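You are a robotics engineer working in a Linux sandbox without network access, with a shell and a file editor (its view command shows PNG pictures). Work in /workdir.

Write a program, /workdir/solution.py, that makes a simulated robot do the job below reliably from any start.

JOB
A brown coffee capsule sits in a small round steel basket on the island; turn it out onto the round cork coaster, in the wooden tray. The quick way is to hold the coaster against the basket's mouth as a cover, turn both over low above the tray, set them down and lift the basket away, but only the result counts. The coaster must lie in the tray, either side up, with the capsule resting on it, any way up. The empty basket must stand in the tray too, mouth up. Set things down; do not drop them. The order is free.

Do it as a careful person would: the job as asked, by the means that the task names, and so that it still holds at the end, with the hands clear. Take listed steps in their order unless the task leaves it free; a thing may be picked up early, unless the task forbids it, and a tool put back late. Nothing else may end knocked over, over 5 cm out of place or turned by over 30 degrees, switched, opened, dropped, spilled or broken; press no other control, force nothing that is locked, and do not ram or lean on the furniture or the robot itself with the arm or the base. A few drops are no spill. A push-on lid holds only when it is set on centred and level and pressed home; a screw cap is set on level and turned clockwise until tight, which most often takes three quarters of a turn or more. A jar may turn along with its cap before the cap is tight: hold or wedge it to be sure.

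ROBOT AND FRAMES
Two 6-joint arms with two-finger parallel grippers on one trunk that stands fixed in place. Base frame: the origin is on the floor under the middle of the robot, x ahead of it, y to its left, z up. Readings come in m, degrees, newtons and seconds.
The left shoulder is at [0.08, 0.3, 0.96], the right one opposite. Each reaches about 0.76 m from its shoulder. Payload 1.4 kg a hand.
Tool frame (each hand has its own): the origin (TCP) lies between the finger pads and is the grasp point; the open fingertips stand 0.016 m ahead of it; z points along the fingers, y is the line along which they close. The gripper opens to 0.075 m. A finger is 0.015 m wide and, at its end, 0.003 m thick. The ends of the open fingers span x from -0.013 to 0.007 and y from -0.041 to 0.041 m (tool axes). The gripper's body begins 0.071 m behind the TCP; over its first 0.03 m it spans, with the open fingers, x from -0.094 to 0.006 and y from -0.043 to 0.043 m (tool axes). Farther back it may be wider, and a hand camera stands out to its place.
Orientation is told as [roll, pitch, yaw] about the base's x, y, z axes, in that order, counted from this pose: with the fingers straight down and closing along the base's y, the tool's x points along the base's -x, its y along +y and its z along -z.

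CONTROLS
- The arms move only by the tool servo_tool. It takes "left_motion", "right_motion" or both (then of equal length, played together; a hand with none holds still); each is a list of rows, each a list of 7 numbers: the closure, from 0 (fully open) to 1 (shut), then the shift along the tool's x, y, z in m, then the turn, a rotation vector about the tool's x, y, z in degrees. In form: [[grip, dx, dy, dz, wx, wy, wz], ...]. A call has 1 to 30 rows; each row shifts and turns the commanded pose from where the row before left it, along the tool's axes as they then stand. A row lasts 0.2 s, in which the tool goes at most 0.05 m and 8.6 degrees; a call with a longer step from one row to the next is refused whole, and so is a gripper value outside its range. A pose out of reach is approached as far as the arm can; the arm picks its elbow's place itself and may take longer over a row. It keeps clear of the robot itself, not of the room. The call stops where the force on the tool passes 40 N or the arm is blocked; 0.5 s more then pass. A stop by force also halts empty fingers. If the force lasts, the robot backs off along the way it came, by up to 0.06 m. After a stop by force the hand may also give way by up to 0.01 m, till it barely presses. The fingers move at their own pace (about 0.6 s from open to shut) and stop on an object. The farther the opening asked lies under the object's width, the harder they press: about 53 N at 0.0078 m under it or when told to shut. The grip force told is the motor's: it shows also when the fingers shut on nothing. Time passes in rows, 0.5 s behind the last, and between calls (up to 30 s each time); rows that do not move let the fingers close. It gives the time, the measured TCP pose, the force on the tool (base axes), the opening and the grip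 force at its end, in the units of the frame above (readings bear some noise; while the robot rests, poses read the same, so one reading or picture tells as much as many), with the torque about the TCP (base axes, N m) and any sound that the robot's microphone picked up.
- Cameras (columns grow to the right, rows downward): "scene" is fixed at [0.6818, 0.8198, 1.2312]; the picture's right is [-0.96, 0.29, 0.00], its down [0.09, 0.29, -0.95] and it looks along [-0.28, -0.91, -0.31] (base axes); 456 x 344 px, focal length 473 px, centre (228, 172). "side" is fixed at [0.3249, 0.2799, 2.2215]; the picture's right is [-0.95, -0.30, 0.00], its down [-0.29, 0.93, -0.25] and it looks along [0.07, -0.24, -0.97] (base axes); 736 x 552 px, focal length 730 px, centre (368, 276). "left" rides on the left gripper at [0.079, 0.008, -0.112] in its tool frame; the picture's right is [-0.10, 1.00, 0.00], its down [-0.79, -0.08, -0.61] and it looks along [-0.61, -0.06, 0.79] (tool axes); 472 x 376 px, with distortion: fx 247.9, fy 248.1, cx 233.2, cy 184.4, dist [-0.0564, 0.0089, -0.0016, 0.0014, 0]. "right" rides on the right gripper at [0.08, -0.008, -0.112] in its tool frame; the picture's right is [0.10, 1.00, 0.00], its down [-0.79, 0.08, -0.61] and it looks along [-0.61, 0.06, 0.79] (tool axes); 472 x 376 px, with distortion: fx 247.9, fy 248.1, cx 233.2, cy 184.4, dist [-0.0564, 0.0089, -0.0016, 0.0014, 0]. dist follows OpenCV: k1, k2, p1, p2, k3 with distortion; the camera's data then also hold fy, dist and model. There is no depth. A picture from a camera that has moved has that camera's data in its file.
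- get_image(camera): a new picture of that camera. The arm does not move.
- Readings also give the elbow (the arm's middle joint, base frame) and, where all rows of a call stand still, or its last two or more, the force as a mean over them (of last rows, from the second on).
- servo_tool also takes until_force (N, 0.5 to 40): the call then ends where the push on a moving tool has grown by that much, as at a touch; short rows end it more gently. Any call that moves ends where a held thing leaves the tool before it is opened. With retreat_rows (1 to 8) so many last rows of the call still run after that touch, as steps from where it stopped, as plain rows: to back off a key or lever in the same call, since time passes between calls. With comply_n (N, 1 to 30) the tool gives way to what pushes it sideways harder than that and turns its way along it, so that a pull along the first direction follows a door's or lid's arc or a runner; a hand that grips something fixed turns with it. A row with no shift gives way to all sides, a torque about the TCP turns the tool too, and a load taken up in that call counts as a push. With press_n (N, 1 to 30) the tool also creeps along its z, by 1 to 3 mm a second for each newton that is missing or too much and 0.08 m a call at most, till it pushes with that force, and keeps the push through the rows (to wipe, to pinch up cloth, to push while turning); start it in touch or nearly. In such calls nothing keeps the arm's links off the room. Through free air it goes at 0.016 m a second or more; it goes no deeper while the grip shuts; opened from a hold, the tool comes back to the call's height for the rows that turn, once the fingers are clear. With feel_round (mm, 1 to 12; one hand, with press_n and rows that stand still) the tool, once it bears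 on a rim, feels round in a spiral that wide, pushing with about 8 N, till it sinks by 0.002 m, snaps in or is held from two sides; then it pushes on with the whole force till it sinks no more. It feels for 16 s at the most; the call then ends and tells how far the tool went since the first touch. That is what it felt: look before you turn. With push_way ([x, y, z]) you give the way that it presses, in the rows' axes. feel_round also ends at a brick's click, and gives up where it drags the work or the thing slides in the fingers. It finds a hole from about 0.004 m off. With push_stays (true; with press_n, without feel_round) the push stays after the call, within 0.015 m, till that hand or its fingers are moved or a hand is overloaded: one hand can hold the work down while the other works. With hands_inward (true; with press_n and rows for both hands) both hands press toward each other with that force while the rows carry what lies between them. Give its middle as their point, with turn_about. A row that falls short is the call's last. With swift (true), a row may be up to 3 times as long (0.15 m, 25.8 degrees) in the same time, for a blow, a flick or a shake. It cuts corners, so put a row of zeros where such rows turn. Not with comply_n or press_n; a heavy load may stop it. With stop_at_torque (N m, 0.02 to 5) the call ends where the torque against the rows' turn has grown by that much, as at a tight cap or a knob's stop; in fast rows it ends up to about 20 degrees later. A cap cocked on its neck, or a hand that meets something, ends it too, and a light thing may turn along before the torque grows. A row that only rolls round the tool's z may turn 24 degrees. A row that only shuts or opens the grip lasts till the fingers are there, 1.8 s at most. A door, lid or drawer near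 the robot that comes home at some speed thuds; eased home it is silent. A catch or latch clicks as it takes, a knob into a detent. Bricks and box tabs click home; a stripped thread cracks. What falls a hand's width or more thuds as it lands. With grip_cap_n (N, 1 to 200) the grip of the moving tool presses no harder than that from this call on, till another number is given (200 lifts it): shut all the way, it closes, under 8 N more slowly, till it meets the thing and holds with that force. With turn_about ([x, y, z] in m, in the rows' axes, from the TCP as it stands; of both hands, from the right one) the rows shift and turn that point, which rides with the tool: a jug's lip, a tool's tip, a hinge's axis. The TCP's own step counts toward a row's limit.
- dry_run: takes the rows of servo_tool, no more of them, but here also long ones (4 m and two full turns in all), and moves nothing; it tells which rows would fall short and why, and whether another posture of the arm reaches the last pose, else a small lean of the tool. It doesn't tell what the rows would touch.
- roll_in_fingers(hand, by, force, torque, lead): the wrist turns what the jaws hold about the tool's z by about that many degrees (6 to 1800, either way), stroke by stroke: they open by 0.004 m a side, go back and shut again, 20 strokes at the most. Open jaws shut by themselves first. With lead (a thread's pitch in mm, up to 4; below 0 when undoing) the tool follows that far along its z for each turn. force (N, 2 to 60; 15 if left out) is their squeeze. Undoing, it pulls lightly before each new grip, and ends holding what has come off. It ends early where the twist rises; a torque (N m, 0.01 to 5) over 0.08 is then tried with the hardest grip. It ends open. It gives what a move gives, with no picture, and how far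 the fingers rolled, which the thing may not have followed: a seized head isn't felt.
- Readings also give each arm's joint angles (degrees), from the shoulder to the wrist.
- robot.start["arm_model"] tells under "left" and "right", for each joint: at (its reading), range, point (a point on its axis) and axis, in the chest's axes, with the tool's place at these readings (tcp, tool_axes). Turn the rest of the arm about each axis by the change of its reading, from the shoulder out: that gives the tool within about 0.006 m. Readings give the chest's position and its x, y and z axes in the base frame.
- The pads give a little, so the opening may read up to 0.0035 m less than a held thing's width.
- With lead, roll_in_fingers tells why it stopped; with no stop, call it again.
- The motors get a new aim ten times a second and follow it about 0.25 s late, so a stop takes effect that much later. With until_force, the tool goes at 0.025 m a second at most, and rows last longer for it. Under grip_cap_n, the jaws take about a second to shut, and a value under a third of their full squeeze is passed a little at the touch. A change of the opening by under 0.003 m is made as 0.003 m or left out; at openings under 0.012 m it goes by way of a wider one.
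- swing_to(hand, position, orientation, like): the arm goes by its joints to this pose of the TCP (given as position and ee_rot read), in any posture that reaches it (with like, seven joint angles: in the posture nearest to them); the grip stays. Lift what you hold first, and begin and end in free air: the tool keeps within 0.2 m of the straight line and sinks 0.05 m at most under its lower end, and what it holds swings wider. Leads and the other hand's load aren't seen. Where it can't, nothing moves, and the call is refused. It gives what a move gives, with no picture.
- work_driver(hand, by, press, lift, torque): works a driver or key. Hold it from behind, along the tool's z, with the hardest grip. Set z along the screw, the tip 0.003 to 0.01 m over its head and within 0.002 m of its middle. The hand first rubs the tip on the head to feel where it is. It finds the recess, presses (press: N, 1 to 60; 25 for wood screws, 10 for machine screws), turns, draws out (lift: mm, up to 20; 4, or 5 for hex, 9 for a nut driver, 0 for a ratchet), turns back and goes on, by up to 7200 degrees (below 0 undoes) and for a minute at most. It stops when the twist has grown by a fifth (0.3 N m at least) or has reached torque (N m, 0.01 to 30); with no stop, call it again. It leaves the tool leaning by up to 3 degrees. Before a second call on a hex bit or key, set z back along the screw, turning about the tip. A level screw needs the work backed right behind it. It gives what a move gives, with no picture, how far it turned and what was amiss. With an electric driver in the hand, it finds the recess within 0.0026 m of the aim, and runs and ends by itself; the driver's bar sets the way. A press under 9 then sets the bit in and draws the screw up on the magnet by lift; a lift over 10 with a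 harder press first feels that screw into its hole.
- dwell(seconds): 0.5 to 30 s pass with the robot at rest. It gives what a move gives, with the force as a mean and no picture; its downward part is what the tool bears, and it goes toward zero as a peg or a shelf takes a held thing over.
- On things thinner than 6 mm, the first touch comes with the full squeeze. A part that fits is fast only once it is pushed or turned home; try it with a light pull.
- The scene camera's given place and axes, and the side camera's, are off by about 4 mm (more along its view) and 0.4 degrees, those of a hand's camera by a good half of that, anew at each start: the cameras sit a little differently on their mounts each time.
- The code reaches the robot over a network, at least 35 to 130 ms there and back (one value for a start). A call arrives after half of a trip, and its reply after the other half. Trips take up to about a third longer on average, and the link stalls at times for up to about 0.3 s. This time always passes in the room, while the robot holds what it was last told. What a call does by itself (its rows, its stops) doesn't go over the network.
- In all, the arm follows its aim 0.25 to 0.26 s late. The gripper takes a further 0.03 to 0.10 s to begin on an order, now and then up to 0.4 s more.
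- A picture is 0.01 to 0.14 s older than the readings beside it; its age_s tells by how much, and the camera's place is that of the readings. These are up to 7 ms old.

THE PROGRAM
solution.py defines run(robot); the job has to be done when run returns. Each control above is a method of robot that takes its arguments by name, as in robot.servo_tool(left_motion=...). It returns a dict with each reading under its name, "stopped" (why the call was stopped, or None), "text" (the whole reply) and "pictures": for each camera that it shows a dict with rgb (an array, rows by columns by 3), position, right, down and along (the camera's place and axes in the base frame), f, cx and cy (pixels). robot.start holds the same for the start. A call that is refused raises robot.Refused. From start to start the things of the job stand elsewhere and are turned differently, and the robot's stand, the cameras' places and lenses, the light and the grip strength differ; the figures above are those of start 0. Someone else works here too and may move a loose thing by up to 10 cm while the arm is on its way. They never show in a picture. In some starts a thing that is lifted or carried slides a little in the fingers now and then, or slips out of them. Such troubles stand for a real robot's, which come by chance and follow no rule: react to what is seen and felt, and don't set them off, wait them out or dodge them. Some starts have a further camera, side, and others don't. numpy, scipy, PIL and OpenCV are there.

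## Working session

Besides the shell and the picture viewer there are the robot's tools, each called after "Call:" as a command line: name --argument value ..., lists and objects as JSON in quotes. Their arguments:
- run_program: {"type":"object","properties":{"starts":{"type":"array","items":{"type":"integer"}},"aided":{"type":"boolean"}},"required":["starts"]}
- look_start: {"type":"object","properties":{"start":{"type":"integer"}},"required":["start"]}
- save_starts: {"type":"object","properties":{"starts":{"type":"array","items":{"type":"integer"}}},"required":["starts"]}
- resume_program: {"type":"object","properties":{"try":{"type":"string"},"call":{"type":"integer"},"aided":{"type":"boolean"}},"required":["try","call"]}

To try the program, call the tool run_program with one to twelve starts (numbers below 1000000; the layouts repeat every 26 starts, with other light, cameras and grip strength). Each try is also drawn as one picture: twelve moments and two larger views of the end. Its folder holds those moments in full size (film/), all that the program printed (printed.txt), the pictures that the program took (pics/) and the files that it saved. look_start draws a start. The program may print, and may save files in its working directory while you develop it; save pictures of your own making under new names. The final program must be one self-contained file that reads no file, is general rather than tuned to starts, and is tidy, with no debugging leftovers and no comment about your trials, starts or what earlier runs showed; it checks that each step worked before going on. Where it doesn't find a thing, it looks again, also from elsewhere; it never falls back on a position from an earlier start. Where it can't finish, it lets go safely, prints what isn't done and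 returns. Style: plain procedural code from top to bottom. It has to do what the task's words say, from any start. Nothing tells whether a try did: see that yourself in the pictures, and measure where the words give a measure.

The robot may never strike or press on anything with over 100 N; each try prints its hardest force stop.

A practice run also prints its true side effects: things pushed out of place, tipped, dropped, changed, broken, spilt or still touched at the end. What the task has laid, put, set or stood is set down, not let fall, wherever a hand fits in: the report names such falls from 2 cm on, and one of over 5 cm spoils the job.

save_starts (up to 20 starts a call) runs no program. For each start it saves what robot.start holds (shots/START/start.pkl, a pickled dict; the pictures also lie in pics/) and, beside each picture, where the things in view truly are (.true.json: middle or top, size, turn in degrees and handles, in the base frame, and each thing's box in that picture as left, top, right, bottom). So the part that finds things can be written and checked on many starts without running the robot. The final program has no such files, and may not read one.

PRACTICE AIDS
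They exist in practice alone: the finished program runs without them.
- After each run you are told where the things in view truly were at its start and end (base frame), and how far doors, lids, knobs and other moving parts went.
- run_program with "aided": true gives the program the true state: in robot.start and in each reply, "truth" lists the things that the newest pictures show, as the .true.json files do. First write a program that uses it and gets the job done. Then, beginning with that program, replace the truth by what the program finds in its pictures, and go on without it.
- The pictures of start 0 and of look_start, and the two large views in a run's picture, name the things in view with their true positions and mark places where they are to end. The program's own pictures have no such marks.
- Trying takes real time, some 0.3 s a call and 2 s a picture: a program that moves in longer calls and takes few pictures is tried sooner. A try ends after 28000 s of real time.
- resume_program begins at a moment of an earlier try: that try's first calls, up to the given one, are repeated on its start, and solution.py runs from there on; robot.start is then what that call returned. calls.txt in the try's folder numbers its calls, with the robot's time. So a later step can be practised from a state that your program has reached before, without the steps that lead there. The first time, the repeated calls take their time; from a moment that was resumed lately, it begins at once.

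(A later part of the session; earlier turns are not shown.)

```bash
cd /workdir; cat > summ.py <<'E'
import pickle,json,glob,os
for s in range(0,60):
    if not os.path.exists(f'shots/{s}/start.pkl'): continue
    d=pickle.load(open(f'shots/{s}/start.pkl','rb'))
    th={}
    for f in glob.glob(f'shots/{s}/pics/*.true.json'):
        for t in json.load(open(f))['things']:
            th[t['name']+('T' if 'top' in t else '')]=t
    print(s,list(d['pictures']),d['chest position'],d['left_position'],d['right_position'])
    for k in sorted(th):
        t=th[k]
        print('    ',k,t.get('centre',t.get('top')),t['size'],t['yaw'],t.get('tilt'),t.get('foot_top_z'))
E
python3 summ.py
```

```text
0 ['scene', 'right', 'left', 'side'] [-0.0001, 0.0, 0.96] [0.3086, 0.299, 0.8857] [0.3083, -0.3005, 0.8849]
     coffee capsule [0.56, -0.12, 0.892] [0.034, 0.034, 0.026] -90.0 0 [0.879, 0.905]
     cork coaster [0.541, -0.309, 0.878] [0.084, 0.084, 0.007] 172.0 0 [0.875, 0.882]
     moka basket [0.56, -0.12, 0.888] [0.093, 0.093, 0.027] -90.0 0 [0.875, 0.902]
     wooden tray [0.52, 0.199, 0.895] [0.36, 0.27, 0.04] -89.0 0 [0.875, 0.915]
     wooden trayT [0.52, 0.199, 0.884] [0.33, 0.24] -89.0 None None
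1 ['scene', 'right', 'left', 'side'] [-0.0, 0.0001, 0.96] [0.2364, 0.463, 1.0345] [0.3062, -0.3025, 0.8847]
     coffee capsule [0.51, -0.02, 0.892] [0.034, 0.034, 0.026] -90.0 0 [0.879, 0.905]
     cork coaster [0.466, -0.143, 0.878] [0.084, 0.084, 0.007] 127.0 0 [0.875, 0.882]
     earthenware dish [0.75, -0.24, 0.891] [0.198, 0.162, 0.032] 85.0 0 [0.875, 0.907]
     egg [0.733, -0.217, 0.9] [0.043, 0.043, 0.057] 167.0 94 [0.869, 0.93]
     moka basket [0.51, -0.02, 0.888] [0.093, 0.093, 0.027] -90.0 0 [0.875, 0.902]
     wooden tray [0.475, 0.305, 0.895] [0.36, 0.27, 0.04] -85.0 0 [0.875, 0.915]
     wooden trayT [0.475, 0.305, 0.884] [0.33, 0.24] -85.0 None None
2 ['scene', 'right', 'left', 'side'] [-0.0, -0.0002, 0.9599] [0.306, 0.3005, 0.8842] [0.3059, -0.3007, 0.8846]
     coffee capsule [0.51, -0.02, 0.892] [0.034, 0.034, 0.026] -90.0 0 [0.879, 0.905]
     cork coaster [0.504, -0.192, 0.878] [0.084, 0.084, 0.007] -4.0 0 [0.875, 0.882]
     earthenware dish [0.75, -0.24, 0.891] [0.198, 0.162, 0.032] 85.0 0 [0.875, 0.907]
     egg [0.745, -0.273, 0.9] [0.043, 0.043, 0.057] 157.0 100 [0.87, 0.93]
     moka basket [0.51, -0.02, 0.888] [0.093, 0.093, 0.027] -90.0 0 [0.875, 0.902]
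     wooden tray [0.51, 0.3, 0.895] [0.36, 0.27, 0.04] -90.0 0 [0.875, 0.915]
     wooden trayT [0.51, 0.3, 0.884] [0.33, 0.24] -90.0 None None
3 ['scene', 'right', 'left', 'side'] [-0.0, -0.0001, 0.9601] [0.3059, 0.3001, 0.8846] [0.3039, -0.3, 0.8841]
     coffee capsule [0.51, -0.07, 0.892] [0.034, 0.034, 0.026] -90.0 0 [0.879, 0.905]
     cork coaster [0.438, -0.258, 0.878] [0.084, 0.084, 0.007] -38.0 0 [0.875, 0.882]
     earthenware dish [0.75, -0.29, 0.891] [0.198, 0.162, 0.032] 85.0 0 [0.875, 0.907]
     egg [0.745, -0.323, 0.9] [0.043, 0.043, 0.057] 157.0 100 [0.87, 0.93]
     moka basket [0.51, -0.07, 0.888] [0.093, 0.093, 0.027] -90.0 0 [0.875, 0.902]
     wooden tray [0.51, 0.25, 0.895] [0.36, 0.27, 0.04] -90.0 0 [0.875, 0.915]
     wooden trayT [0.51, 0.25, 0.884] [0.33, 0.24] -90.0 None None
4 ['scene', 'right', 'left', 'side'] [-0.0001, -0.0001, 0.96] [0.2379, 0.4613, 1.0344] [0.3035, -0.3022, 0.8848]
     coffee capsule [0.51, -0.02, 0.892] [0.034, 0.034, 0.026] -90.0 0 [0.879, 0.905]
     cork coaster [0.518, -0.184, 0.878] [0.084, 0.084, 0.007] -140.0 0 [0.875, 0.882]
     egg [0.745, -0.273, 0.9] [0.043, 0.043, 0.057] 157.0 100 [0.87, 0.93]
     moka basket [0.51, -0.02, 0.888] [0.093, 0.093, 0.027] -90.0 0 [0.875, 0.902]
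     wooden tray [0.48, 0.287, 0.895] [0.36, 0.27, 0.04] -84.0 0 [0.875, 0.915]
     wooden trayT [0.48, 0.287, 0.884] [0.33, 0.24] -84.0 None None
5 ['scene', 'right', 'left', 'side'] [0.0001, 0.0, 0.9599] [0.2919, 0.3766, 0.8838] [0.3026, -0.3021, 0.8842]
     coffee capsule [0.51, -0.07, 0.892] [0.034, 0.034, 0.026] -90.0 0 [0.879, 0.905]
     cork coaster [0.468, -0.233, 0.878] [0.084, 0.084, 0.007] 53.0 0 [0.875, 0.882]
     earthenware dish [0.75, -0.29, 0.891] [0.198, 0.162, 0.032] 85.0 0 [0.875, 0.907]
     egg [0.745, -0.323, 0.9] [0.043, 0.043, 0.057] 157.0 100 [0.87, 0.93]
     moka basket [0.51, -0.07, 0.888] [0.093, 0.093, 0.027] -90.0 0 [0.875, 0.902]
     wooden tray [0.479, 0.241, 0.895] [0.36, 0.27, 0.04] 80.0 0 [0.875, 0.915]
     wooden trayT [0.479, 0.241, 0.884] [0.33, 0.24] 80.0 None None
6 ['scene', 'right', 'left', 'side'] [0.0, -0.0001, 0.9599] [0.2365, 0.4631, 1.0346] [0.2932, -0.3766, 0.8842]
     coffee capsule [0.46, -0.07, 0.892] [0.034, 0.034, 0.026] -90.0 0 [0.879, 0.905]
     cork coaster [0.485, -0.188, 0.878] [0.084, 0.084, 0.007] -58.0 0 [0.875, 0.882]
     earthenware dish [0.7, -0.29, 0.891] [0.198, 0.162, 0.032] 85.0 0 [0.875, 0.907]
     egg [0.683, -0.267, 0.9] [0.043, 0.043, 0.057] 167.0 94 [0.869, 0.93]
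     moka basket [0.46, -0.07, 0.888] [0.093, 0.093, 0.027] -90.0 0 [0.875, 0.902]
     wooden tray [0.429, 0.196, 0.895] [0.36, 0.27, 0.04] 79.0 0 [0.875, 0.915]
     wooden trayT [0.429, 0.196, 0.884] [0.33, 0.24] 79.0 None None
7 ['scene', 'right', 'left', 'side'] [-0.0001, -0.0, 0.96] [0.3065, 0.3021, 0.8842] [0.3058, -0.2998, 0.884]
     coffee capsule [0.56, -0.02, 0.892] [0.034, 0.034, 0.026] -90.0 0 [0.879, 0.905]
     cork coaster [0.477, -0.194, 0.878] [0.084, 0.084, 0.007] -58.0 0 [0.875, 0.882]
     moka basket [0.56, -0.02, 0.888] [0.093, 0.093, 0.027] -90.0 0 [0.875, 0.902]
     wooden tray [0.529, 0.242, 0.895] [0.36, 0.27, 0.04] -93.0 0 [0.875, 0.915]
     wooden trayT [0.529, 0.242, 0.884] [0.33, 0.24] -93.0 None None
8 ['scene', 'right', 'left', 'side'] [-0.0001, 0.0001, 0.9599] [0.3057, 0.2998, 0.8841] [0.3062, -0.2979, 0.8842]
     coffee capsule [0.56, -0.02, 0.892] [0.034, 0.034, 0.026] -90.0 0 [0.879, 0.905]
     cork coaster [0.515, -0.183, 0.878] [0.084, 0.084, 0.007] 5.0 0 [0.875, 0.882]
     moka basket [0.56, -0.02, 0.888] [0.093, 0.093, 0.027] -90.0 0 [0.875, 0.902]
     wooden tray [0.526, 0.31, 0.895] [0.36, 0.27, 0.04] -100.0 0 [0.875, 0.915]
     wooden trayT [0.526, 0.31, 0.884] [0.33, 0.24] -100.0 None None
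9 ['scene', 'right', 'left', 'side'] [0.0, 0.0001, 0.9598] [0.3056, 0.2981, 0.8853] [0.3059, -0.3004, 0.8845]
     coffee capsule [0.51, -0.12, 0.892] [0.034, 0.034, 0.026] -90.0 0 [0.879, 0.905]
     cork coaster [0.476, -0.304, 0.878] [0.084, 0.084, 0.007] 59.0 0 [0.875, 0.882]
     earthenware dish [0.75, -0.34, 0.891] [0.198, 0.162, 0.032] 85.0 0 [0.875, 0.907]
     egg [0.745, -0.373, 0.9] [0.043, 0.043, 0.057] 157.0 100 [0.87, 0.93]
     moka basket [0.51, -0.12, 0.888] [0.093, 0.093, 0.027] -90.0 0 [0.875, 0.902]
     wooden tray [0.51, 0.2, 0.895] [0.36, 0.27, 0.04] -90.0 0 [0.875, 0.915]
     wooden trayT [0.51, 0.2, 0.884] [0.33, 0.24] -90.0 None None
10 ['scene', 'right', 'left', 'side'] [0.0, 0.0, 0.96] [0.2928, 0.3786, 0.8848] [0.3059, -0.2997, 0.8842]
     coffee capsule [0.51, -0.07, 0.892] [0.034, 0.034, 0.026] -90.0 0 [0.879, 0.905]
     cork coaster [0.425, -0.244, 0.878] [0.084, 0.084, 0.007] -22.0 0 [0.875, 0.882]
     earthenware dish [0.75, -0.29, 0.891] [0.198, 0.162, 0.032] 85.0 0 [0.875, 0.907]
     egg [0.745, -0.323, 0.9] [0.043, 0.043, 0.057] 157.0 100 [0.87, 0.93]
     moka basket [0.51, -0.07, 0.888] [0.093, 0.093, 0.027] -90.0 0 [0.875, 0.902]
     wooden tray [0.488, 0.229, 0.895] [0.36, 0.27, 0.04] -98.0 0 [0.875, 0.915]
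     wooden trayT [0.488, 0.229, 0.884] [0.33, 0.24] -98.0 None None
11 ['scene', 'right', 'left', 'side'] [0.0001, 0.0, 0.96] [0.2379, 0.4612, 1.0336] [0.2925, -0.3778, 0.8844]
     coffee capsule [0.46, -0.07, 0.892] [0.034, 0.034, 0.026] -90.0 0 [0.879, 0.905]
     cork coaster [0.454, -0.22, 0.878] [0.084, 0.084, 0.007] -161.0 0 [0.875, 0.882]
     earthenware dish [0.7, -0.29, 0.891] [0.198, 0.162, 0.032] 85.0 0 [0.875, 0.907]
     egg [0.683, -0.267, 0.9] [0.043, 0.043, 0.057] 167.0 94 [0.869, 0.93]
     moka basket [0.46, -0.07, 0.888] [0.093, 0.093, 0.027] -90.0 0 [0.875, 0.902]
     wooden tray [0.427, 0.263, 0.895] [0.36, 0.27, 0.04] 85.0 0 [0.875, 0.915]
     wooden trayT [0.427, 0.263, 0.884] [0.33, 0.24] 85.0 None None
12 ['scene', 'right', 'left', 'side'] [0.0, -0.0, 0.9601] [0.3084, 0.2999, 0.8849] [0.3065, -0.3027, 0.8844]
     coffee capsule [0.51, -0.07, 0.892] [0.034, 0.034, 0.026] -90.0 0 [0.879, 0.905]
     cork coaster [0.592, -0.217, 0.878] [0.084, 0.084, 0.007] 65.0 0 [0.875, 0.882]
     earthenware dish [0.75, -0.29, 0.891] [0.198, 0.162, 0.032] 85.0 0 [0.875, 0.907]
     egg [0.745, -0.323, 0.9] [0.043, 0.043, 0.057] 157.0 100 [0.87, 0.93]
     moka basket [0.51, -0.07, 0.888] [0.093, 0.093, 0.027] -90.0 0 [0.875, 0.902]
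     wooden tray [0.51, 0.25, 0.895] [0.36, 0.27, 0.04] -90.0 0 [0.875, 0.915]
     wooden trayT [0.51, 0.25, 0.884] [0.33, 0.24] -90.0 None None
13 ['scene', 'right', 'left', 'side'] [0.0001, 0.0, 0.9598] [0.2364, 0.463, 1.0342] [0.2937, -0.3783, 0.8847]
     coffee capsule [0.46, -0.12, 0.892] [0.034, 0.034, 0.026] -90.0 0 [0.879, 0.905]
     cork coaster [0.505, -0.284, 0.878] [0.084, 0.084, 0.007] -115.0 0 [0.875, 0.882]
     earthenware dish [0.7, -0.34, 0.891] [0.198, 0.162, 0.032] 85.0 0 [0.875, 0.907]
     egg [0.732, -0.325, 0.901] [0.056, 0.043, 0.042] -50.0 0 [0.88, 0.922]
     moka basket [0.46, -0.12, 0.888] [0.093, 0.093, 0.027] -90.0 0 [0.875, 0.902]
     teaspoon [0.68, -0.5, 0.877] [0.13, 0.028, 0.008] -21.0 3 [0.87, 0.885]
     wooden tray [0.46, 0.2, 0.895] [0.36, 0.27, 0.04] -90.0 0 [0.875, 0.915]
     wooden trayT [0.46, 0.2, 0.884] [0.33, 0.24] -90.0 None None
14 ['scene', 'right', 'left', 'side'] [0.0001, -0.0, 0.9601] [0.3046, 0.302, 0.8878] [0.3048, -0.2998, 0.8842]
     coffee capsule [0.51, -0.07, 0.892] [0.034, 0.034, 0.026] -90.0 0 [0.879, 0.905]
     cork coaster [0.474, -0.228, 0.878] [0.084, 0.084, 0.007] -123.0 0 [0.875, 0.882]
     earthenware dish [0.75, -0.29, 0.891] [0.198, 0.162, 0.032] 85.0 0 [0.875, 0.907]
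     egg [0.745, -0.323, 0.9] [0.043, 0.043, 0.057] 157.0 100 [0.87, 0.93]
     moka basket [0.51, -0.07, 0.888] [0.093, 0.093, 0.027] -90.0 0 [0.875, 0.902]
     wooden tray [0.51, 0.25, 0.895] [0.36, 0.27, 0.04] -90.0 0 [0.875, 0.915]
     wooden trayT [0.51, 0.25, 0.884] [0.33, 0.24] -90.0 None None
15 ['scene', 'right', 'left', 'side'] [0.0, -0.0003, 0.9599] [0.2409, 0.4639, 1.035] [0.2923, -0.376, 0.884]
     coffee capsule [0.46, -0.02, 0.892] [0.034, 0.034, 0.026] -90.0 0 [0.879, 0.905]
     cork coaster [0.392, -0.191, 0.878] [0.084, 0.084, 0.007] 46.0 0 [0.875, 0.882]
     earthenware dish [0.7, -0.24, 0.891] [0.198, 0.162, 0.032] 85.0 0 [0.875, 0.907]
     egg [0.683, -0.217, 0.9] [0.043, 0.043, 0.057] 167.0 94 [0.869, 0.93]
     moka basket [0.46, -0.02, 0.888] [0.093, 0.093, 0.027] -90.0 0 [0.875, 0.902]
     teaspoon [0.68, -0.4, 0.877] [0.13, 0.028, 0.008] -21.0 3 [0.87, 0.885]
     wooden tray [0.425, 0.26, 0.895] [0.36, 0.27, 0.04] -89.0 0 [0.875, 0.915]
     wooden trayT [0.425, 0.26, 0.884] [0.33, 0.24] -89.0 None None
16 ['scene', 'right', 'left', 'side'] [-0.0, -0.0, 0.96] [0.3059, 0.2975, 0.8848] [0.3057, -0.2968, 0.8844]
     coffee capsule [0.56, -0.07, 0.892] [0.034, 0.034, 0.026] -90.0 0 [0.879, 0.905]
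     cork coaster [0.585, -0.251, 0.878] [0.084, 0.084, 0.007] 127.0 0 [0.875, 0.882]
     moka basket [0.56, -0.07, 0.888] [0.093, 0.093, 0.027] -90.0 0 [0.875, 0.902]
     wooden tray [0.517, 0.229, 0.895] [0.36, 0.27, 0.04] 89.0 0 [0.875, 0.915]
     wooden trayT [0.517, 0.229, 0.884] [0.33, 0.24] 89.0 None None
17 ['scene', 'right', 'left', 'side'] [0.0, 0.0, 0.9601] [0.3079, 0.2989, 0.8842] [0.3056, -0.2999, 0.8841]
     coffee capsule [0.51, -0.07, 0.892] [0.034, 0.034, 0.026] -90.0 0 [0.879, 0.905]
     cork coaster [0.475, -0.242, 0.878] [0.084, 0.084, 0.007] 40.0 0 [0.875, 0.882]
     earthenware dish [0.75, -0.29, 0.891] [0.198, 0.162, 0.032] 85.0 0 [0.875, 0.907]
     egg [0.745, -0.323, 0.9] [0.043, 0.043, 0.057] 157.0 100 [0.87, 0.93]
     moka basket [0.51, -0.07, 0.888] [0.093, 0.093, 0.027] -90.0 0 [0.875, 0.902]
     wooden tray [0.51, 0.25, 0.895] [0.36, 0.27, 0.04] -90.0 0 [0.875, 0.915]
     wooden trayT [0.51, 0.25, 0.884] [0.33, 0.24] -90.0 None None
18 ['scene', 'right', 'left', 'side'] [0.0003, 0.0001, 0.9599] [0.2475, 0.4715, 1.0311] [0.3038, -0.3001, 0.8846]
     coffee capsule [0.51, -0.07, 0.892] [0.034, 0.034, 0.026] -90.0 0 [0.879, 0.905]
     cork coaster [0.584, -0.231, 0.878] [0.084, 0.084, 0.007] 0.0 0 [0.875, 0.882]
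     earthenware dish [0.75, -0.29, 0.891] [0.198, 0.162, 0.032] 85.0 0 [0.875, 0.907]
     egg [0.745, -0.323, 0.9] [0.043, 0.043, 0.057] 157.0 100 [0.87, 0.93]
     moka basket [0.51, -0.07, 0.888] [0.093, 0.093, 0.027] -90.0 0 [0.875, 0.902]
     wooden tray [0.49, 0.216, 0.895] [0.36, 0.27, 0.04] -83.0 0 [0.875, 0.915]
     wooden trayT [0.49, 0.216, 0.884] [0.33, 0.24] -83.0 None None
19 ['scene', 'right', 'left', 'side'] [-0.0, 0.0001, 0.9601] [0.238, 0.4615, 1.0339] [0.2923, -0.3778, 0.8842]
     coffee capsule [0.46, -0.07, 0.892] [0.034, 0.034, 0.026] -90.0 0 [0.879, 0.905]
     cork coaster [0.377, -0.232, 0.878] [0.084, 0.084, 0.007] -21.0 0 [0.875, 0.882]
     earthenware dish [0.7, -0.29, 0.891] [0.198, 0.162, 0.032] 85.0 0 [0.875, 0.907]
     egg [0.683, -0.267, 0.9] [0.043, 0.043, 0.057] 167.0 94 [0.869, 0.93]
     moka basket [0.46, -0.07, 0.888] [0.093, 0.093, 0.027] -90.0 0 [0.875, 0.902]
     teaspoon [0.68, -0.45, 0.877] [0.13, 0.028, 0.008] -21.0 3 [0.87, 0.885]
     wooden tray [0.453, 0.215, 0.895] [0.36, 0.27, 0.04] 89.0 0 [0.875, 0.915]
     wooden trayT [0.453, 0.215, 0.884] [0.33, 0.24] 89.0 None None
20 ['scene', 'right', 'left', 'side'] [-0.0, -0.0001, 0.9602] [0.3069, 0.3006, 0.8861] [0.3065, -0.3001, 0.8846]
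     coffee capsule [0.51, -0.12, 0.892] [0.034, 0.034, 0.026] -90.0 0 [0.879, 0.905]
     cork coaster [0.57, -0.274, 0.878] [0.084, 0.084, 0.007] -55.0 0 [0.875, 0.882]
     earthenware dish [0.75, -0.34, 0.891] [0.198, 0.162, 0.032] 85.0 0 [0.875, 0.907]
     egg [0.745, -0.373, 0.9] [0.043, 0.043, 0.057] 157.0 100 [0.87, 0.93]
     moka basket [0.51, -0.12, 0.888] [0.093, 0.093, 0.027] -90.0 0 [0.875, 0.902]
     wooden tray [0.51, 0.2, 0.895] [0.36, 0.27, 0.04] -90.0 0 [0.875, 0.915]
     wooden trayT [0.51, 0.2, 0.884] [0.33, 0.24] -90.0 None None
21 ['scene', 'right', 'left', 'side'] [-0.0, 0.0002, 0.9599] [0.2917, 0.3775, 0.8857] [0.3083, -0.3002, 0.885]
     coffee capsule [0.51, -0.07, 0.892] [0.034, 0.034, 0.026] -90.0 0 [0.879, 0.905]
     cork coaster [0.479, -0.194, 0.878] [0.084, 0.084, 0.007] 71.0 0 [0.875, 0.882]
     earthenware dish [0.75, -0.29, 0.891] [0.198, 0.162, 0.032] 85.0 0 [0.875, 0.907]
     egg [0.745, -0.323, 0.9] [0.043, 0.043, 0.057] 157.0 100 [0.87, 0.93]
     moka basket [0.51, -0.07, 0.888] [0.093, 0.093, 0.027] -90.0 0 [0.875, 0.902]
     wooden tray [0.482, 0.222, 0.895] [0.36, 0.27, 0.04] 90.0 0 [0.875, 0.915]
     wooden trayT [0.482, 0.222, 0.884] [0.33, 0.24] 90.0 None None
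22 ['scene', 'right', 'left', 'side'] [0.0001, -0.0, 0.9599] [0.2932, 0.3761, 0.8847] [0.3067, -0.3004, 0.8843]
     coffee capsule [0.51, -0.07, 0.892] [0.034, 0.034, 0.026] -90.0 0 [0.879, 0.905]
     cork coaster [0.547, -0.254, 0.878] [0.084, 0.084, 0.007] -157.0 0 [0.875, 0.882]
     earthenware dish [0.75, -0.29, 0.891] [0.198, 0.162, 0.032] 85.0 0 [0.875, 0.907]
     egg [0.745, -0.323, 0.9] [0.043, 0.043, 0.057] 157.0 100 [0.87, 0.93]
     moka basket [0.51, -0.07, 0.888] [0.093, 0.093, 0.027] -90.0 0 [0.875, 0.902]
     wooden tray [0.489, 0.27, 0.895] [0.36, 0.27, 0.04] 83.0 0 [0.875, 0.915]
     wooden trayT [0.489, 0.27, 0.884] [0.33, 0.24] 83.0 None None
23 ['scene', 'right', 'left', 'side'] [-0.0001, 0.0, 0.9601] [0.2383, 0.4618, 1.0345] [0.3066, -0.3022, 0.8847]
     coffee capsule [0.51, -0.07, 0.892] [0.034, 0.034, 0.026] -90.0 0 [0.879, 0.905]
     cork coaster [0.491, -0.211, 0.878] [0.084, 0.084, 0.007] -173.0 0 [0.875, 0.882]
     earthenware dish [0.75, -0.29, 0.891] [0.198, 0.162, 0.032] 85.0 0 [0.875, 0.907]
     egg [0.745, -0.323, 0.9] [0.043, 0.043, 0.057] 157.0 100 [0.87, 0.93]
     moka basket [0.51, -0.07, 0.888] [0.093, 0.093, 0.027] -90.0 0 [0.875, 0.902]
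     wooden tray [0.476, 0.261, 0.895] [0.36, 0.27, 0.04] -81.0 0 [0.875, 0.915]
     wooden trayT [0.476, 0.261, 0.884] [0.33, 0.24] -81.0 None None
24 ['scene', 'right', 'left', 'side'] [0.0001, -0.0003, 0.96] [0.293, 0.3775, 0.886] [0.307, -0.303, 0.8849]
     coffee capsule [0.51, -0.07, 0.892] [0.034, 0.034, 0.026] -90.0 0 [0.879, 0.905]
     cork coaster [0.559, -0.223, 0.878] [0.084, 0.084, 0.007] -101.0 0 [0.875, 0.882]
     earthenware dish [0.75, -0.29, 0.891] [0.198, 0.162, 0.032] 85.0 0 [0.875, 0.907]
     egg [0.745, -0.323, 0.9] [0.043, 0.043, 0.057] 157.0 100 [0.87, 0.93]
     moka basket [0.51, -0.07, 0.888] [0.093, 0.093, 0.027] -90.0 0 [0.875, 0.902]
     wooden tray [0.482, 0.259, 0.895] [0.36, 0.27, 0.04] -92.0 0 [0.875, 0.915]
     wooden trayT [0.482, 0.259, 0.884] [0.33, 0.24] -92.0 None None
25 ['scene', 'right', 'left', 'side'] [-0.0, 0.0001, 0.96] [0.3062, 0.298, 0.8852] [0.2966, -0.5644, 0.8866]
     coffee capsule [0.51, -0.12, 0.892] [0.034, 0.034, 0.026] -90.0 0 [0.879, 0.905]
     cork coaster [0.43, -0.274, 0.878] [0.084, 0.084, 0.007] -78.0 0 [0.875, 0.882]
     moka basket [0.51, -0.12, 0.888] [0.093, 0.093, 0.027] -90.0 0 [0.875, 0.902]
     wooden tray [0.51, 0.2, 0.895] [0.36, 0.27, 0.04] -90.0 0 [0.875, 0.915]
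     wooden trayT [0.51, 0.2, 0.884] [0.33, 0.24] -90.0 None None
26 ['scene', 'right', 'left', 'side'] [-0.0001, -0.0, 0.9599] [0.3088, 0.2997, 0.8856] [0.3089, -0.2978, 0.8849]
     coffee capsule [0.56, -0.12, 0.892] [0.034, 0.034, 0.026] -90.0 0 [0.879, 0.905]
     cork coaster [0.541, -0.309, 0.878] [0.084, 0.084, 0.007] 172.0 0 [0.875, 0.882]
     moka basket [0.56, -0.12, 0.888] [0.093, 0.093, 0.027] -90.0 0 [0.875, 0.902]
     wooden tray [0.52, 0.199, 0.895] [0.36, 0.27, 0.04] -89.0 0 [0.875, 0.915]
     wooden trayT [0.52, 0.199, 0.884] [0.33, 0.24] -89.0 None None
27 ['scene', 'right', 'left', 'side'] [-0.0, 0.0001, 0.96] [0.2365, 0.463, 1.0345] [0.3062, -0.3001, 0.8842]
     coffee capsule [0.51, -0.02, 0.892] [0.034, 0.034, 0.026] -90.0 0 [0.879, 0.905]
     cork coaster [0.466, -0.143, 0.878] [0.084, 0.084, 0.007] 127.0 0 [0.875, 0.882]
     earthenware dish [0.75, -0.24, 0.891] [0.198, 0.162, 0.032] 85.0 0 [0.875, 0.907]
     egg [0.733, -0.217, 0.9] [0.043, 0.043, 0.057] 167.0 94 [0.869, 0.93]
     moka basket [0.51, -0.02, 0.888] [0.093, 0.093, 0.027] -90.0 0 [0.875, 0.902]
     wooden tray [0.475, 0.305, 0.895] [0.36, 0.27, 0.04] -85.0 0 [0.875, 0.915]
     wooden trayT [0.475, 0.305, 0.884] [0.33, 0.24] -85.0 None None
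28 ['scene', 'right', 'left', 'side'] [0.0001, -0.0, 0.96] [0.3059, 0.3, 0.884] [0.3056, -0.3019, 0.8844]
     coffee capsule [0.51, -0.02, 0.892] [0.034, 0.034, 0.026] -90.0 0 [0.879, 0.905]
     cork coaster [0.504, -0.192, 0.878] [0.084, 0.084, 0.007] -4.0 0 [0.875, 0.882]
     earthenware dish [0.75, -0.24, 0.891] [0.198, 0.162, 0.032] 85.0 0 [0.875, 0.907]
     egg [0.745, -0.273, 0.9] [0.043, 0.043, 0.057] 157.0 100 [0.87, 0.93]
     moka basket [0.51, -0.02, 0.888] [0.093, 0.093, 0.027] -90.0 0 [0.875, 0.902]
     wooden tray [0.51, 0.3, 0.895] [0.36, 0.27, 0.04] -90.0 0 [0.875, 0.915]
     wooden trayT [0.51, 0.3, 0.884] [0.33, 0.24] -90.0 None None
29 ['scene', 'right', 'left', 'side'] [0.0, 0.0, 0.96] [0.3054, 0.2995, 0.8843] [0.3056, -0.2983, 0.8842]
     coffee capsule [0.51, -0.07, 0.892] [0.034, 0.034, 0.026] -90.0 0 [0.879, 0.905]
     cork coaster [0.438, -0.258, 0.878] [0.084, 0.084, 0.007] -38.0 0 [0.875, 0.882]
     earthenware dish [0.75, -0.29, 0.891] [0.198, 0.162, 0.032] 85.0 0 [0.875, 0.907]
     egg [0.745, -0.323, 0.9] [0.043, 0.043, 0.057] 157.0 100 [0.87, 0.93]
     moka basket [0.51, -0.07, 0.888] [0.093, 0.093, 0.027] -90.0 0 [0.875, 0.902]
     wooden tray [0.51, 0.25, 0.895] [0.36, 0.27, 0.04] -90.0 0 [0.875, 0.915]
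     wooden trayT [0.51, 0.25, 0.884] [0.33, 0.24] -90.0 None None
30 ['scene', 'right', 'left', 'side'] [0.0, 0.0002, 0.9602] [0.2382, 0.4616, 1.0341] [0.3034, -0.3001, 0.885]
     coffee capsule [0.51, -0.02, 0.892] [0.034, 0.034, 0.026] -90.0 0 [0.879, 0.905]
     cork coaster [0.518, -0.184, 0.878] [0.084, 0.084, 0.007] -140.0 0 [0.875, 0.882]
     egg [0.745, -0.273, 0.9] [0.043, 0.043, 0.057] 157.0 100 [0.87, 0.93]
     moka basket [0.51, -0.02, 0.888] [0.093, 0.093, 0.027] -90.0 0 [0.875, 0.902]
     wooden tray [0.48, 0.287, 0.895] [0.36, 0.27, 0.04] -84.0 0 [0.875, 0.915]
     wooden trayT [0.48, 0.287, 0.884] [0.33, 0.24] -84.0 None None
31 ['scene', 'right', 'left', 'side'] [0.0, -0.0001, 0.9599] [0.2917, 0.3777, 0.8842] [0.3025, -0.3, 0.8843]
     coffee capsule [0.51, -0.07, 0.892] [0.034, 0.034, 0.026] -90.0 0 [0.879, 0.905]
     cork coaster [0.468, -0.233, 0.878] [0.084, 0.084, 0.007] 53.0 0 [0.875, 0.882]
     earthenware dish [0.75, -0.29, 0.891] [0.198, 0.162, 0.032] 85.0 0 [0.875, 0.907]
     egg [0.745, -0.323, 0.9] [0.043, 0.043, 0.057] 157.0 100 [0.87, 0.93]
     moka basket [0.51, -0.07, 0.888] [0.093, 0.093, 0.027] -90.0 0 [0.875, 0.902]
     wooden tray [0.479, 0.241, 0.895] [0.36, 0.27, 0.04] 80.0 0 [0.875, 0.915]
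     wooden trayT [0.479, 0.241, 0.884] [0.33, 0.24] 80.0 None None
32 ['scene', 'right', 'left', 'side'] [-0.0001, 0.0002, 0.96] [0.2365, 0.4631, 1.0344] [0.2931, -0.3765, 0.8842]
     coffee capsule [0.46, -0.07, 0.892] [0.034, 0.034, 0.026] -90.0 0 [0.879, 0.905]
     cork coaster [0.485, -0.188, 0.878] [0.084, 0.084, 0.007] -58.0 0 [0.875, 0.882]
     earthenware dish [0.7, -0.29, 0.891] [0.198, 0.162, 0.032] 85.0 0 [0.875, 0.907]
     egg [0.732, -0.275, 0.901] [0.056, 0.043, 0.042] -50.0 0 [0.88, 0.922]
     moka basket [0.46, -0.07, 0.888] [0.093, 0.093, 0.027] -90.0 0 [0.875, 0.902]
     wooden tray [0.429, 0.196, 0.895] [0.36, 0.27, 0.04] 79.0 0 [0.875, 0.915]
     wooden trayT [0.429, 0.196, 0.884] [0.33, 0.24] 79.0 None None
33 ['scene', 'right', 'left', 'side'] [0.0001, -0.0001, 0.9601] [0.3052, 0.3016, 0.8837] [0.3057, -0.2997, 0.8839]
     coffee capsule [0.56, -0.02, 0.892] [0.034, 0.034, 0.026] -90.0 0 [0.879, 0.905]
     cork coaster [0.477, -0.194, 0.878] [0.084, 0.084, 0.007] -58.0 0 [0.875, 0.882]
     moka basket [0.56, -0.02, 0.888] [0.093, 0.093, 0.027] -90.0 0 [0.875, 0.902]
     wooden tray [0.529, 0.242, 0.895] [0.36, 0.27, 0.04] -93.0 0 [0.875, 0.915]
     wooden trayT [0.529, 0.242, 0.884] [0.33, 0.24] -93.0 None None
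34 ['scene', 'right', 'left', 'side'] [-0.0001, 0.0001, 0.96] [0.3058, 0.3004, 0.8839] [0.3053, -0.2999, 0.8837]
     coffee capsule [0.56, -0.02, 0.892] [0.034, 0.034, 0.026] -90.0 0 [0.879, 0.905]
     cork coaster [0.515, -0.183, 0.878] [0.084, 0.084, 0.007] 5.0 0 [0.875, 0.882]
     moka basket [0.56, -0.02, 0.888] [0.093, 0.093, 0.027] -90.0 0 [0.875, 0.902]
     wooden tray [0.526, 0.31, 0.895] [0.36, 0.27, 0.04] -100.0 0 [0.875, 0.915]
     wooden trayT [0.526, 0.31, 0.884] [0.33, 0.24] -100.0 None None
35 ['scene', 'right', 'left', 'side'] [0.0001, -0.0001, 0.9601] [0.3058, 0.2987, 0.8852] [0.3057, -0.2999, 0.8845]
     coffee capsule [0.51, -0.12, 0.892] [0.034, 0.034, 0.026] -90.0 0 [0.879, 0.905]
     cork coaster [0.476, -0.304, 0.878] [0.084, 0.084, 0.007] 59.0 0 [0.875, 0.882]
     earthenware dish [0.75, -0.34, 0.891] [0.198, 0.162, 0.032] 85.0 0 [0.875, 0.907]
     egg [0.745, -0.373, 0.9] [0.043, 0.043, 0.057] 157.0 100 [0.87, 0.93]
     moka basket [0.51, -0.12, 0.888] [0.093, 0.093, 0.027] -90.0 0 [0.875, 0.902]
     wooden tray [0.51, 0.2, 0.895] [0.36, 0.27, 0.04] -90.0 0 [0.875, 0.915]
     wooden trayT [0.51, 0.2, 0.884] [0.33, 0.24] -90.0 None None
36 ['scene', 'right', 'left', 'side'] [0.0001, 0.0001, 0.9601] [0.292, 0.3778, 0.8844] [0.3057, -0.2996, 0.8838]
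     coffee capsule [0.51, -0.07, 0.892] [0.034, 0.034, 0.026] -90.0 0 [0.879, 0.905]
     cork coaster [0.425, -0.244, 0.878] [0.084, 0.084, 0.007] -22.0 0 [0.875, 0.882]
     earthenware dish [0.75, -0.29, 0.891] [0.198, 0.162, 0.032] 85.0 0 [0.875, 0.907]
     egg [0.745, -0.323, 0.9] [0.043, 0.043, 0.057] 157.0 100 [0.87, 0.93]
     moka basket [0.51, -0.07, 0.888] [0.093, 0.093, 0.027] -90.0 0 [0.875, 0.902]
     wooden tray [0.488, 0.229, 0.895] [0.36, 0.27, 0.04] -98.0 0 [0.875, 0.915]
     wooden trayT [0.488, 0.229, 0.884] [0.33, 0.24] -98.0 None None
37 ['scene', 'right', 'left', 'side'] [-0.0, -0.0001, 0.96] [0.2377, 0.4608, 1.0334] [0.2927, -0.3775, 0.8844]
     coffee capsule [0.46, -0.07, 0.892] [0.034, 0.034, 0.026] -90.0 0 [0.879, 0.905]
     cork coaster [0.454, -0.22, 0.878] [0.084, 0.084, 0.007] -161.0 0 [0.875, 0.882]
     earthenware dish [0.7, -0.29, 0.891] [0.198, 0.162, 0.032] 85.0 0 [0.875, 0.907]
     egg [0.683, -0.267, 0.9] [0.043, 0.043, 0.057] 167.0 94 [0.869, 0.93]
     moka basket [0.46, -0.07, 0.888] [0.093, 0.093, 0.027] -90.0 0 [0.875, 0.902]
     teaspoon [0.68, -0.45, 0.877] [0.13, 0.028, 0.008] -21.0 3 [0.87, 0.885]
     wooden tray [0.427, 0.263, 0.895] [0.36, 0.27, 0.04] 85.0 0 [0.875, 0.915]
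     wooden trayT [0.427, 0.263, 0.884] [0.33, 0.24] 85.0 None None
38 ['scene', 'right', 'left', 'side'] [0.0, 0.0, 0.9601] [0.3083, 0.3002, 0.8852] [0.3065, -0.3028, 0.8845]
     coffee capsule [0.51, -0.07, 0.892] [0.034, 0.034, 0.026] -90.0 0 [0.879, 0.905]
     cork coaster [0.592, -0.217, 0.878] [0.084, 0.084, 0.007] 65.0 0 [0.875, 0.882]
     earthenware dish [0.75, -0.29, 0.891] [0.198, 0.162, 0.032] 85.0 0 [0.875, 0.907]
     egg [0.745, -0.323, 0.9] [0.043, 0.043, 0.057] 157.0 100 [0.87, 0.93]
     moka basket [0.51, -0.07, 0.888] [0.093, 0.093, 0.027] -90.0 0 [0.875, 0.902]
     wooden tray [0.51, 0.25, 0.895] [0.36, 0.27, 0.04] -90.0 0 [0.875, 0.915]
     wooden trayT [0.51, 0.25, 0.884] [0.33, 0.24] -90.0 None None
39 ['scene', 'right', 'left', 'side'] [0.0, -0.0001, 0.9601] [0.2365, 0.4623, 1.034] [0.2934, -0.3784, 0.8846]
     coffee capsule [0.46, -0.12, 0.892] [0.034, 0.034, 0.026] -90.0 0 [0.879, 0.905]
     cork coaster [0.505, -0.284, 0.878] [0.084, 0.084, 0.007] -115.0 0 [0.875, 0.882]
     earthenware dish [0.7, -0.34, 0.891] [0.198, 0.162, 0.032] 85.0 0 [0.875, 0.907]
     egg [0.732, -0.325, 0.901] [0.056, 0.043, 0.042] -50.0 0 [0.88, 0.922]
     moka basket [0.46, -0.12, 0.888] [0.093, 0.093, 0.027] -90.0 0 [0.875, 0.902]
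     teaspoon [0.68, -0.5, 0.877] [0.13, 0.028, 0.008] -21.0 3 [0.87, 0.885]
     wooden tray [0.46, 0.2, 0.895] [0.36, 0.27, 0.04] -90.0 0 [0.875, 0.915]
     wooden trayT [0.46, 0.2, 0.884] [0.33, 0.24] -90.0 None None
```

```bash
cd /workdir; cat > mont.py <<'E'
import pickle,cv2,numpy as np,sys
cam=sys.argv[1]; ss=[int(a) for a in sys.argv[3:]]
ims=[]
for s in ss:
    d=pickle.load(open(f'shots/{s}/start.pkl','rb'))
    im=d['pictures'][cam]['rgb'][...,::-1].copy()
    p=d['pictures'][cam]
    print(s,im.shape,p['position'],p['along'],p['f'])
    im=cv2.resize(im,(456,344)) if cam!='side' else cv2.resize(im,(552,414),interpolation=cv2.INTER_AREA)
    cv2.putText(im,str(s),(5,20),0,0.7,(0,0,255),2)
    ims.append(im)
n=4 if cam!='side' else 3
while len(ims)%n: ims.append(ims[0]*0)
cv2.imwrite(sys.argv[2],np.vstack([np.hstack(ims[i:i+n]) for i in range(0,len(ims),n)]))
E
mkdir -p v; python3 mont.py scene v/m1.png 0 1 2 3 4 5 6 7 8 9 10 11 12 13 14 15; python3 mont.py side v/m2.png 1 2 3 4 5 6 13 15 19
```

```text
0 (344, 456, 3) [0.6818 0.8198 1.2312] [-0.279  -0.9103 -0.3058] 472.6
1 (344, 456, 3) [1.2381 0.3583 1.2099] [-0.9384 -0.2633 -0.224 ] 469.1
2 (344, 456, 3) [ 1.2659 -0.0523  1.3414] [-0.9206  0.1305 -0.368 ] 472.6
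3 (344, 456, 3) [ 1.5363 -0.1574  1.4299] [-0.9273  0.1495 -0.3433] 472.6
4 (344, 456, 3) [1.34   0.8022 1.4366] [-0.7639 -0.5439 -0.3473] 472.6
5 (344, 456, 3) [ 1.0202 -0.5035  1.3091] [-0.7419  0.5468 -0.3881] 466.7
6 (344, 456, 3) [ 1.21   -0.228   1.2889] [-0.9196  0.2258 -0.3215] 471.2
7 (344, 456, 3) [ 1.1083 -0.3922  1.3616] [-0.7927  0.4348 -0.4272] 472.6
8 (344, 456, 3) [1.1281 0.6512 1.3265] [-0.7142 -0.6063 -0.3497] 472.6
9 (344, 456, 3) [ 1.2598 -0.0734  1.2577] [-0.9616  0.0476 -0.2704] 443.2
10 (344, 456, 3) [ 1.1736 -0.2027  1.2905] [-0.9189  0.2226 -0.3257] 472.6
11 (344, 456, 3) [1.2093 0.0982 1.3808] [-0.9069 -0.0419 -0.4193] 448.0
12 (344, 456, 3) [1.1566 0.4495 1.3705] [-0.7954 -0.4423 -0.4145] 440.8
13 (344, 456, 3) [ 1.1752 -0.2713  1.3904] [-0.8521  0.2601 -0.4541] 472.6
14 (344, 456, 3) [1.2406 0.0783 1.3184] [-0.9267 -0.0407 -0.3737] 457.8
15 (344, 456, 3) [1.0945 0.4391 1.3339] [-0.8537 -0.3532 -0.3828] 450.6
1 (552, 736, 3) [ 0.5101 -0.0628  1.9107] [-0.1728  0.1526 -0.9731] 640.1
2 (552, 736, 3) [0.4071 0.2717 1.9093] [ 0.0017 -0.1931 -0.9812] 552.2
3 (552, 736, 3) [0.2847 0.3094 1.8536] [ 0.0936 -0.3041 -0.948 ] 529.0
4 (552, 736, 3) [ 0.4595 -0.0163  1.9197] [-0.0989  0.0888 -0.9911] 582.4
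5 (552, 736, 3) [0.1376 0.0503 1.8602] [ 0.3076 -0.0313 -0.951 ] 758.3
6 (552, 736, 3) [ 0.4092 -0.0871  1.9421] [-0.1052  0.1493 -0.9832] 559.4
13 (552, 736, 3) [0.5788 0.1782 1.926 ] [-0.2322 -0.2074 -0.9503] 758.3
15 (552, 736, 3) [0.2086 0.0385 1.9319] [ 0.0835  0.0557 -0.9949] 649.3
19 (552, 736, 3) [0.0355 0.0452 1.8906] [ 0.3178  0.0356 -0.9475] 669.1
```

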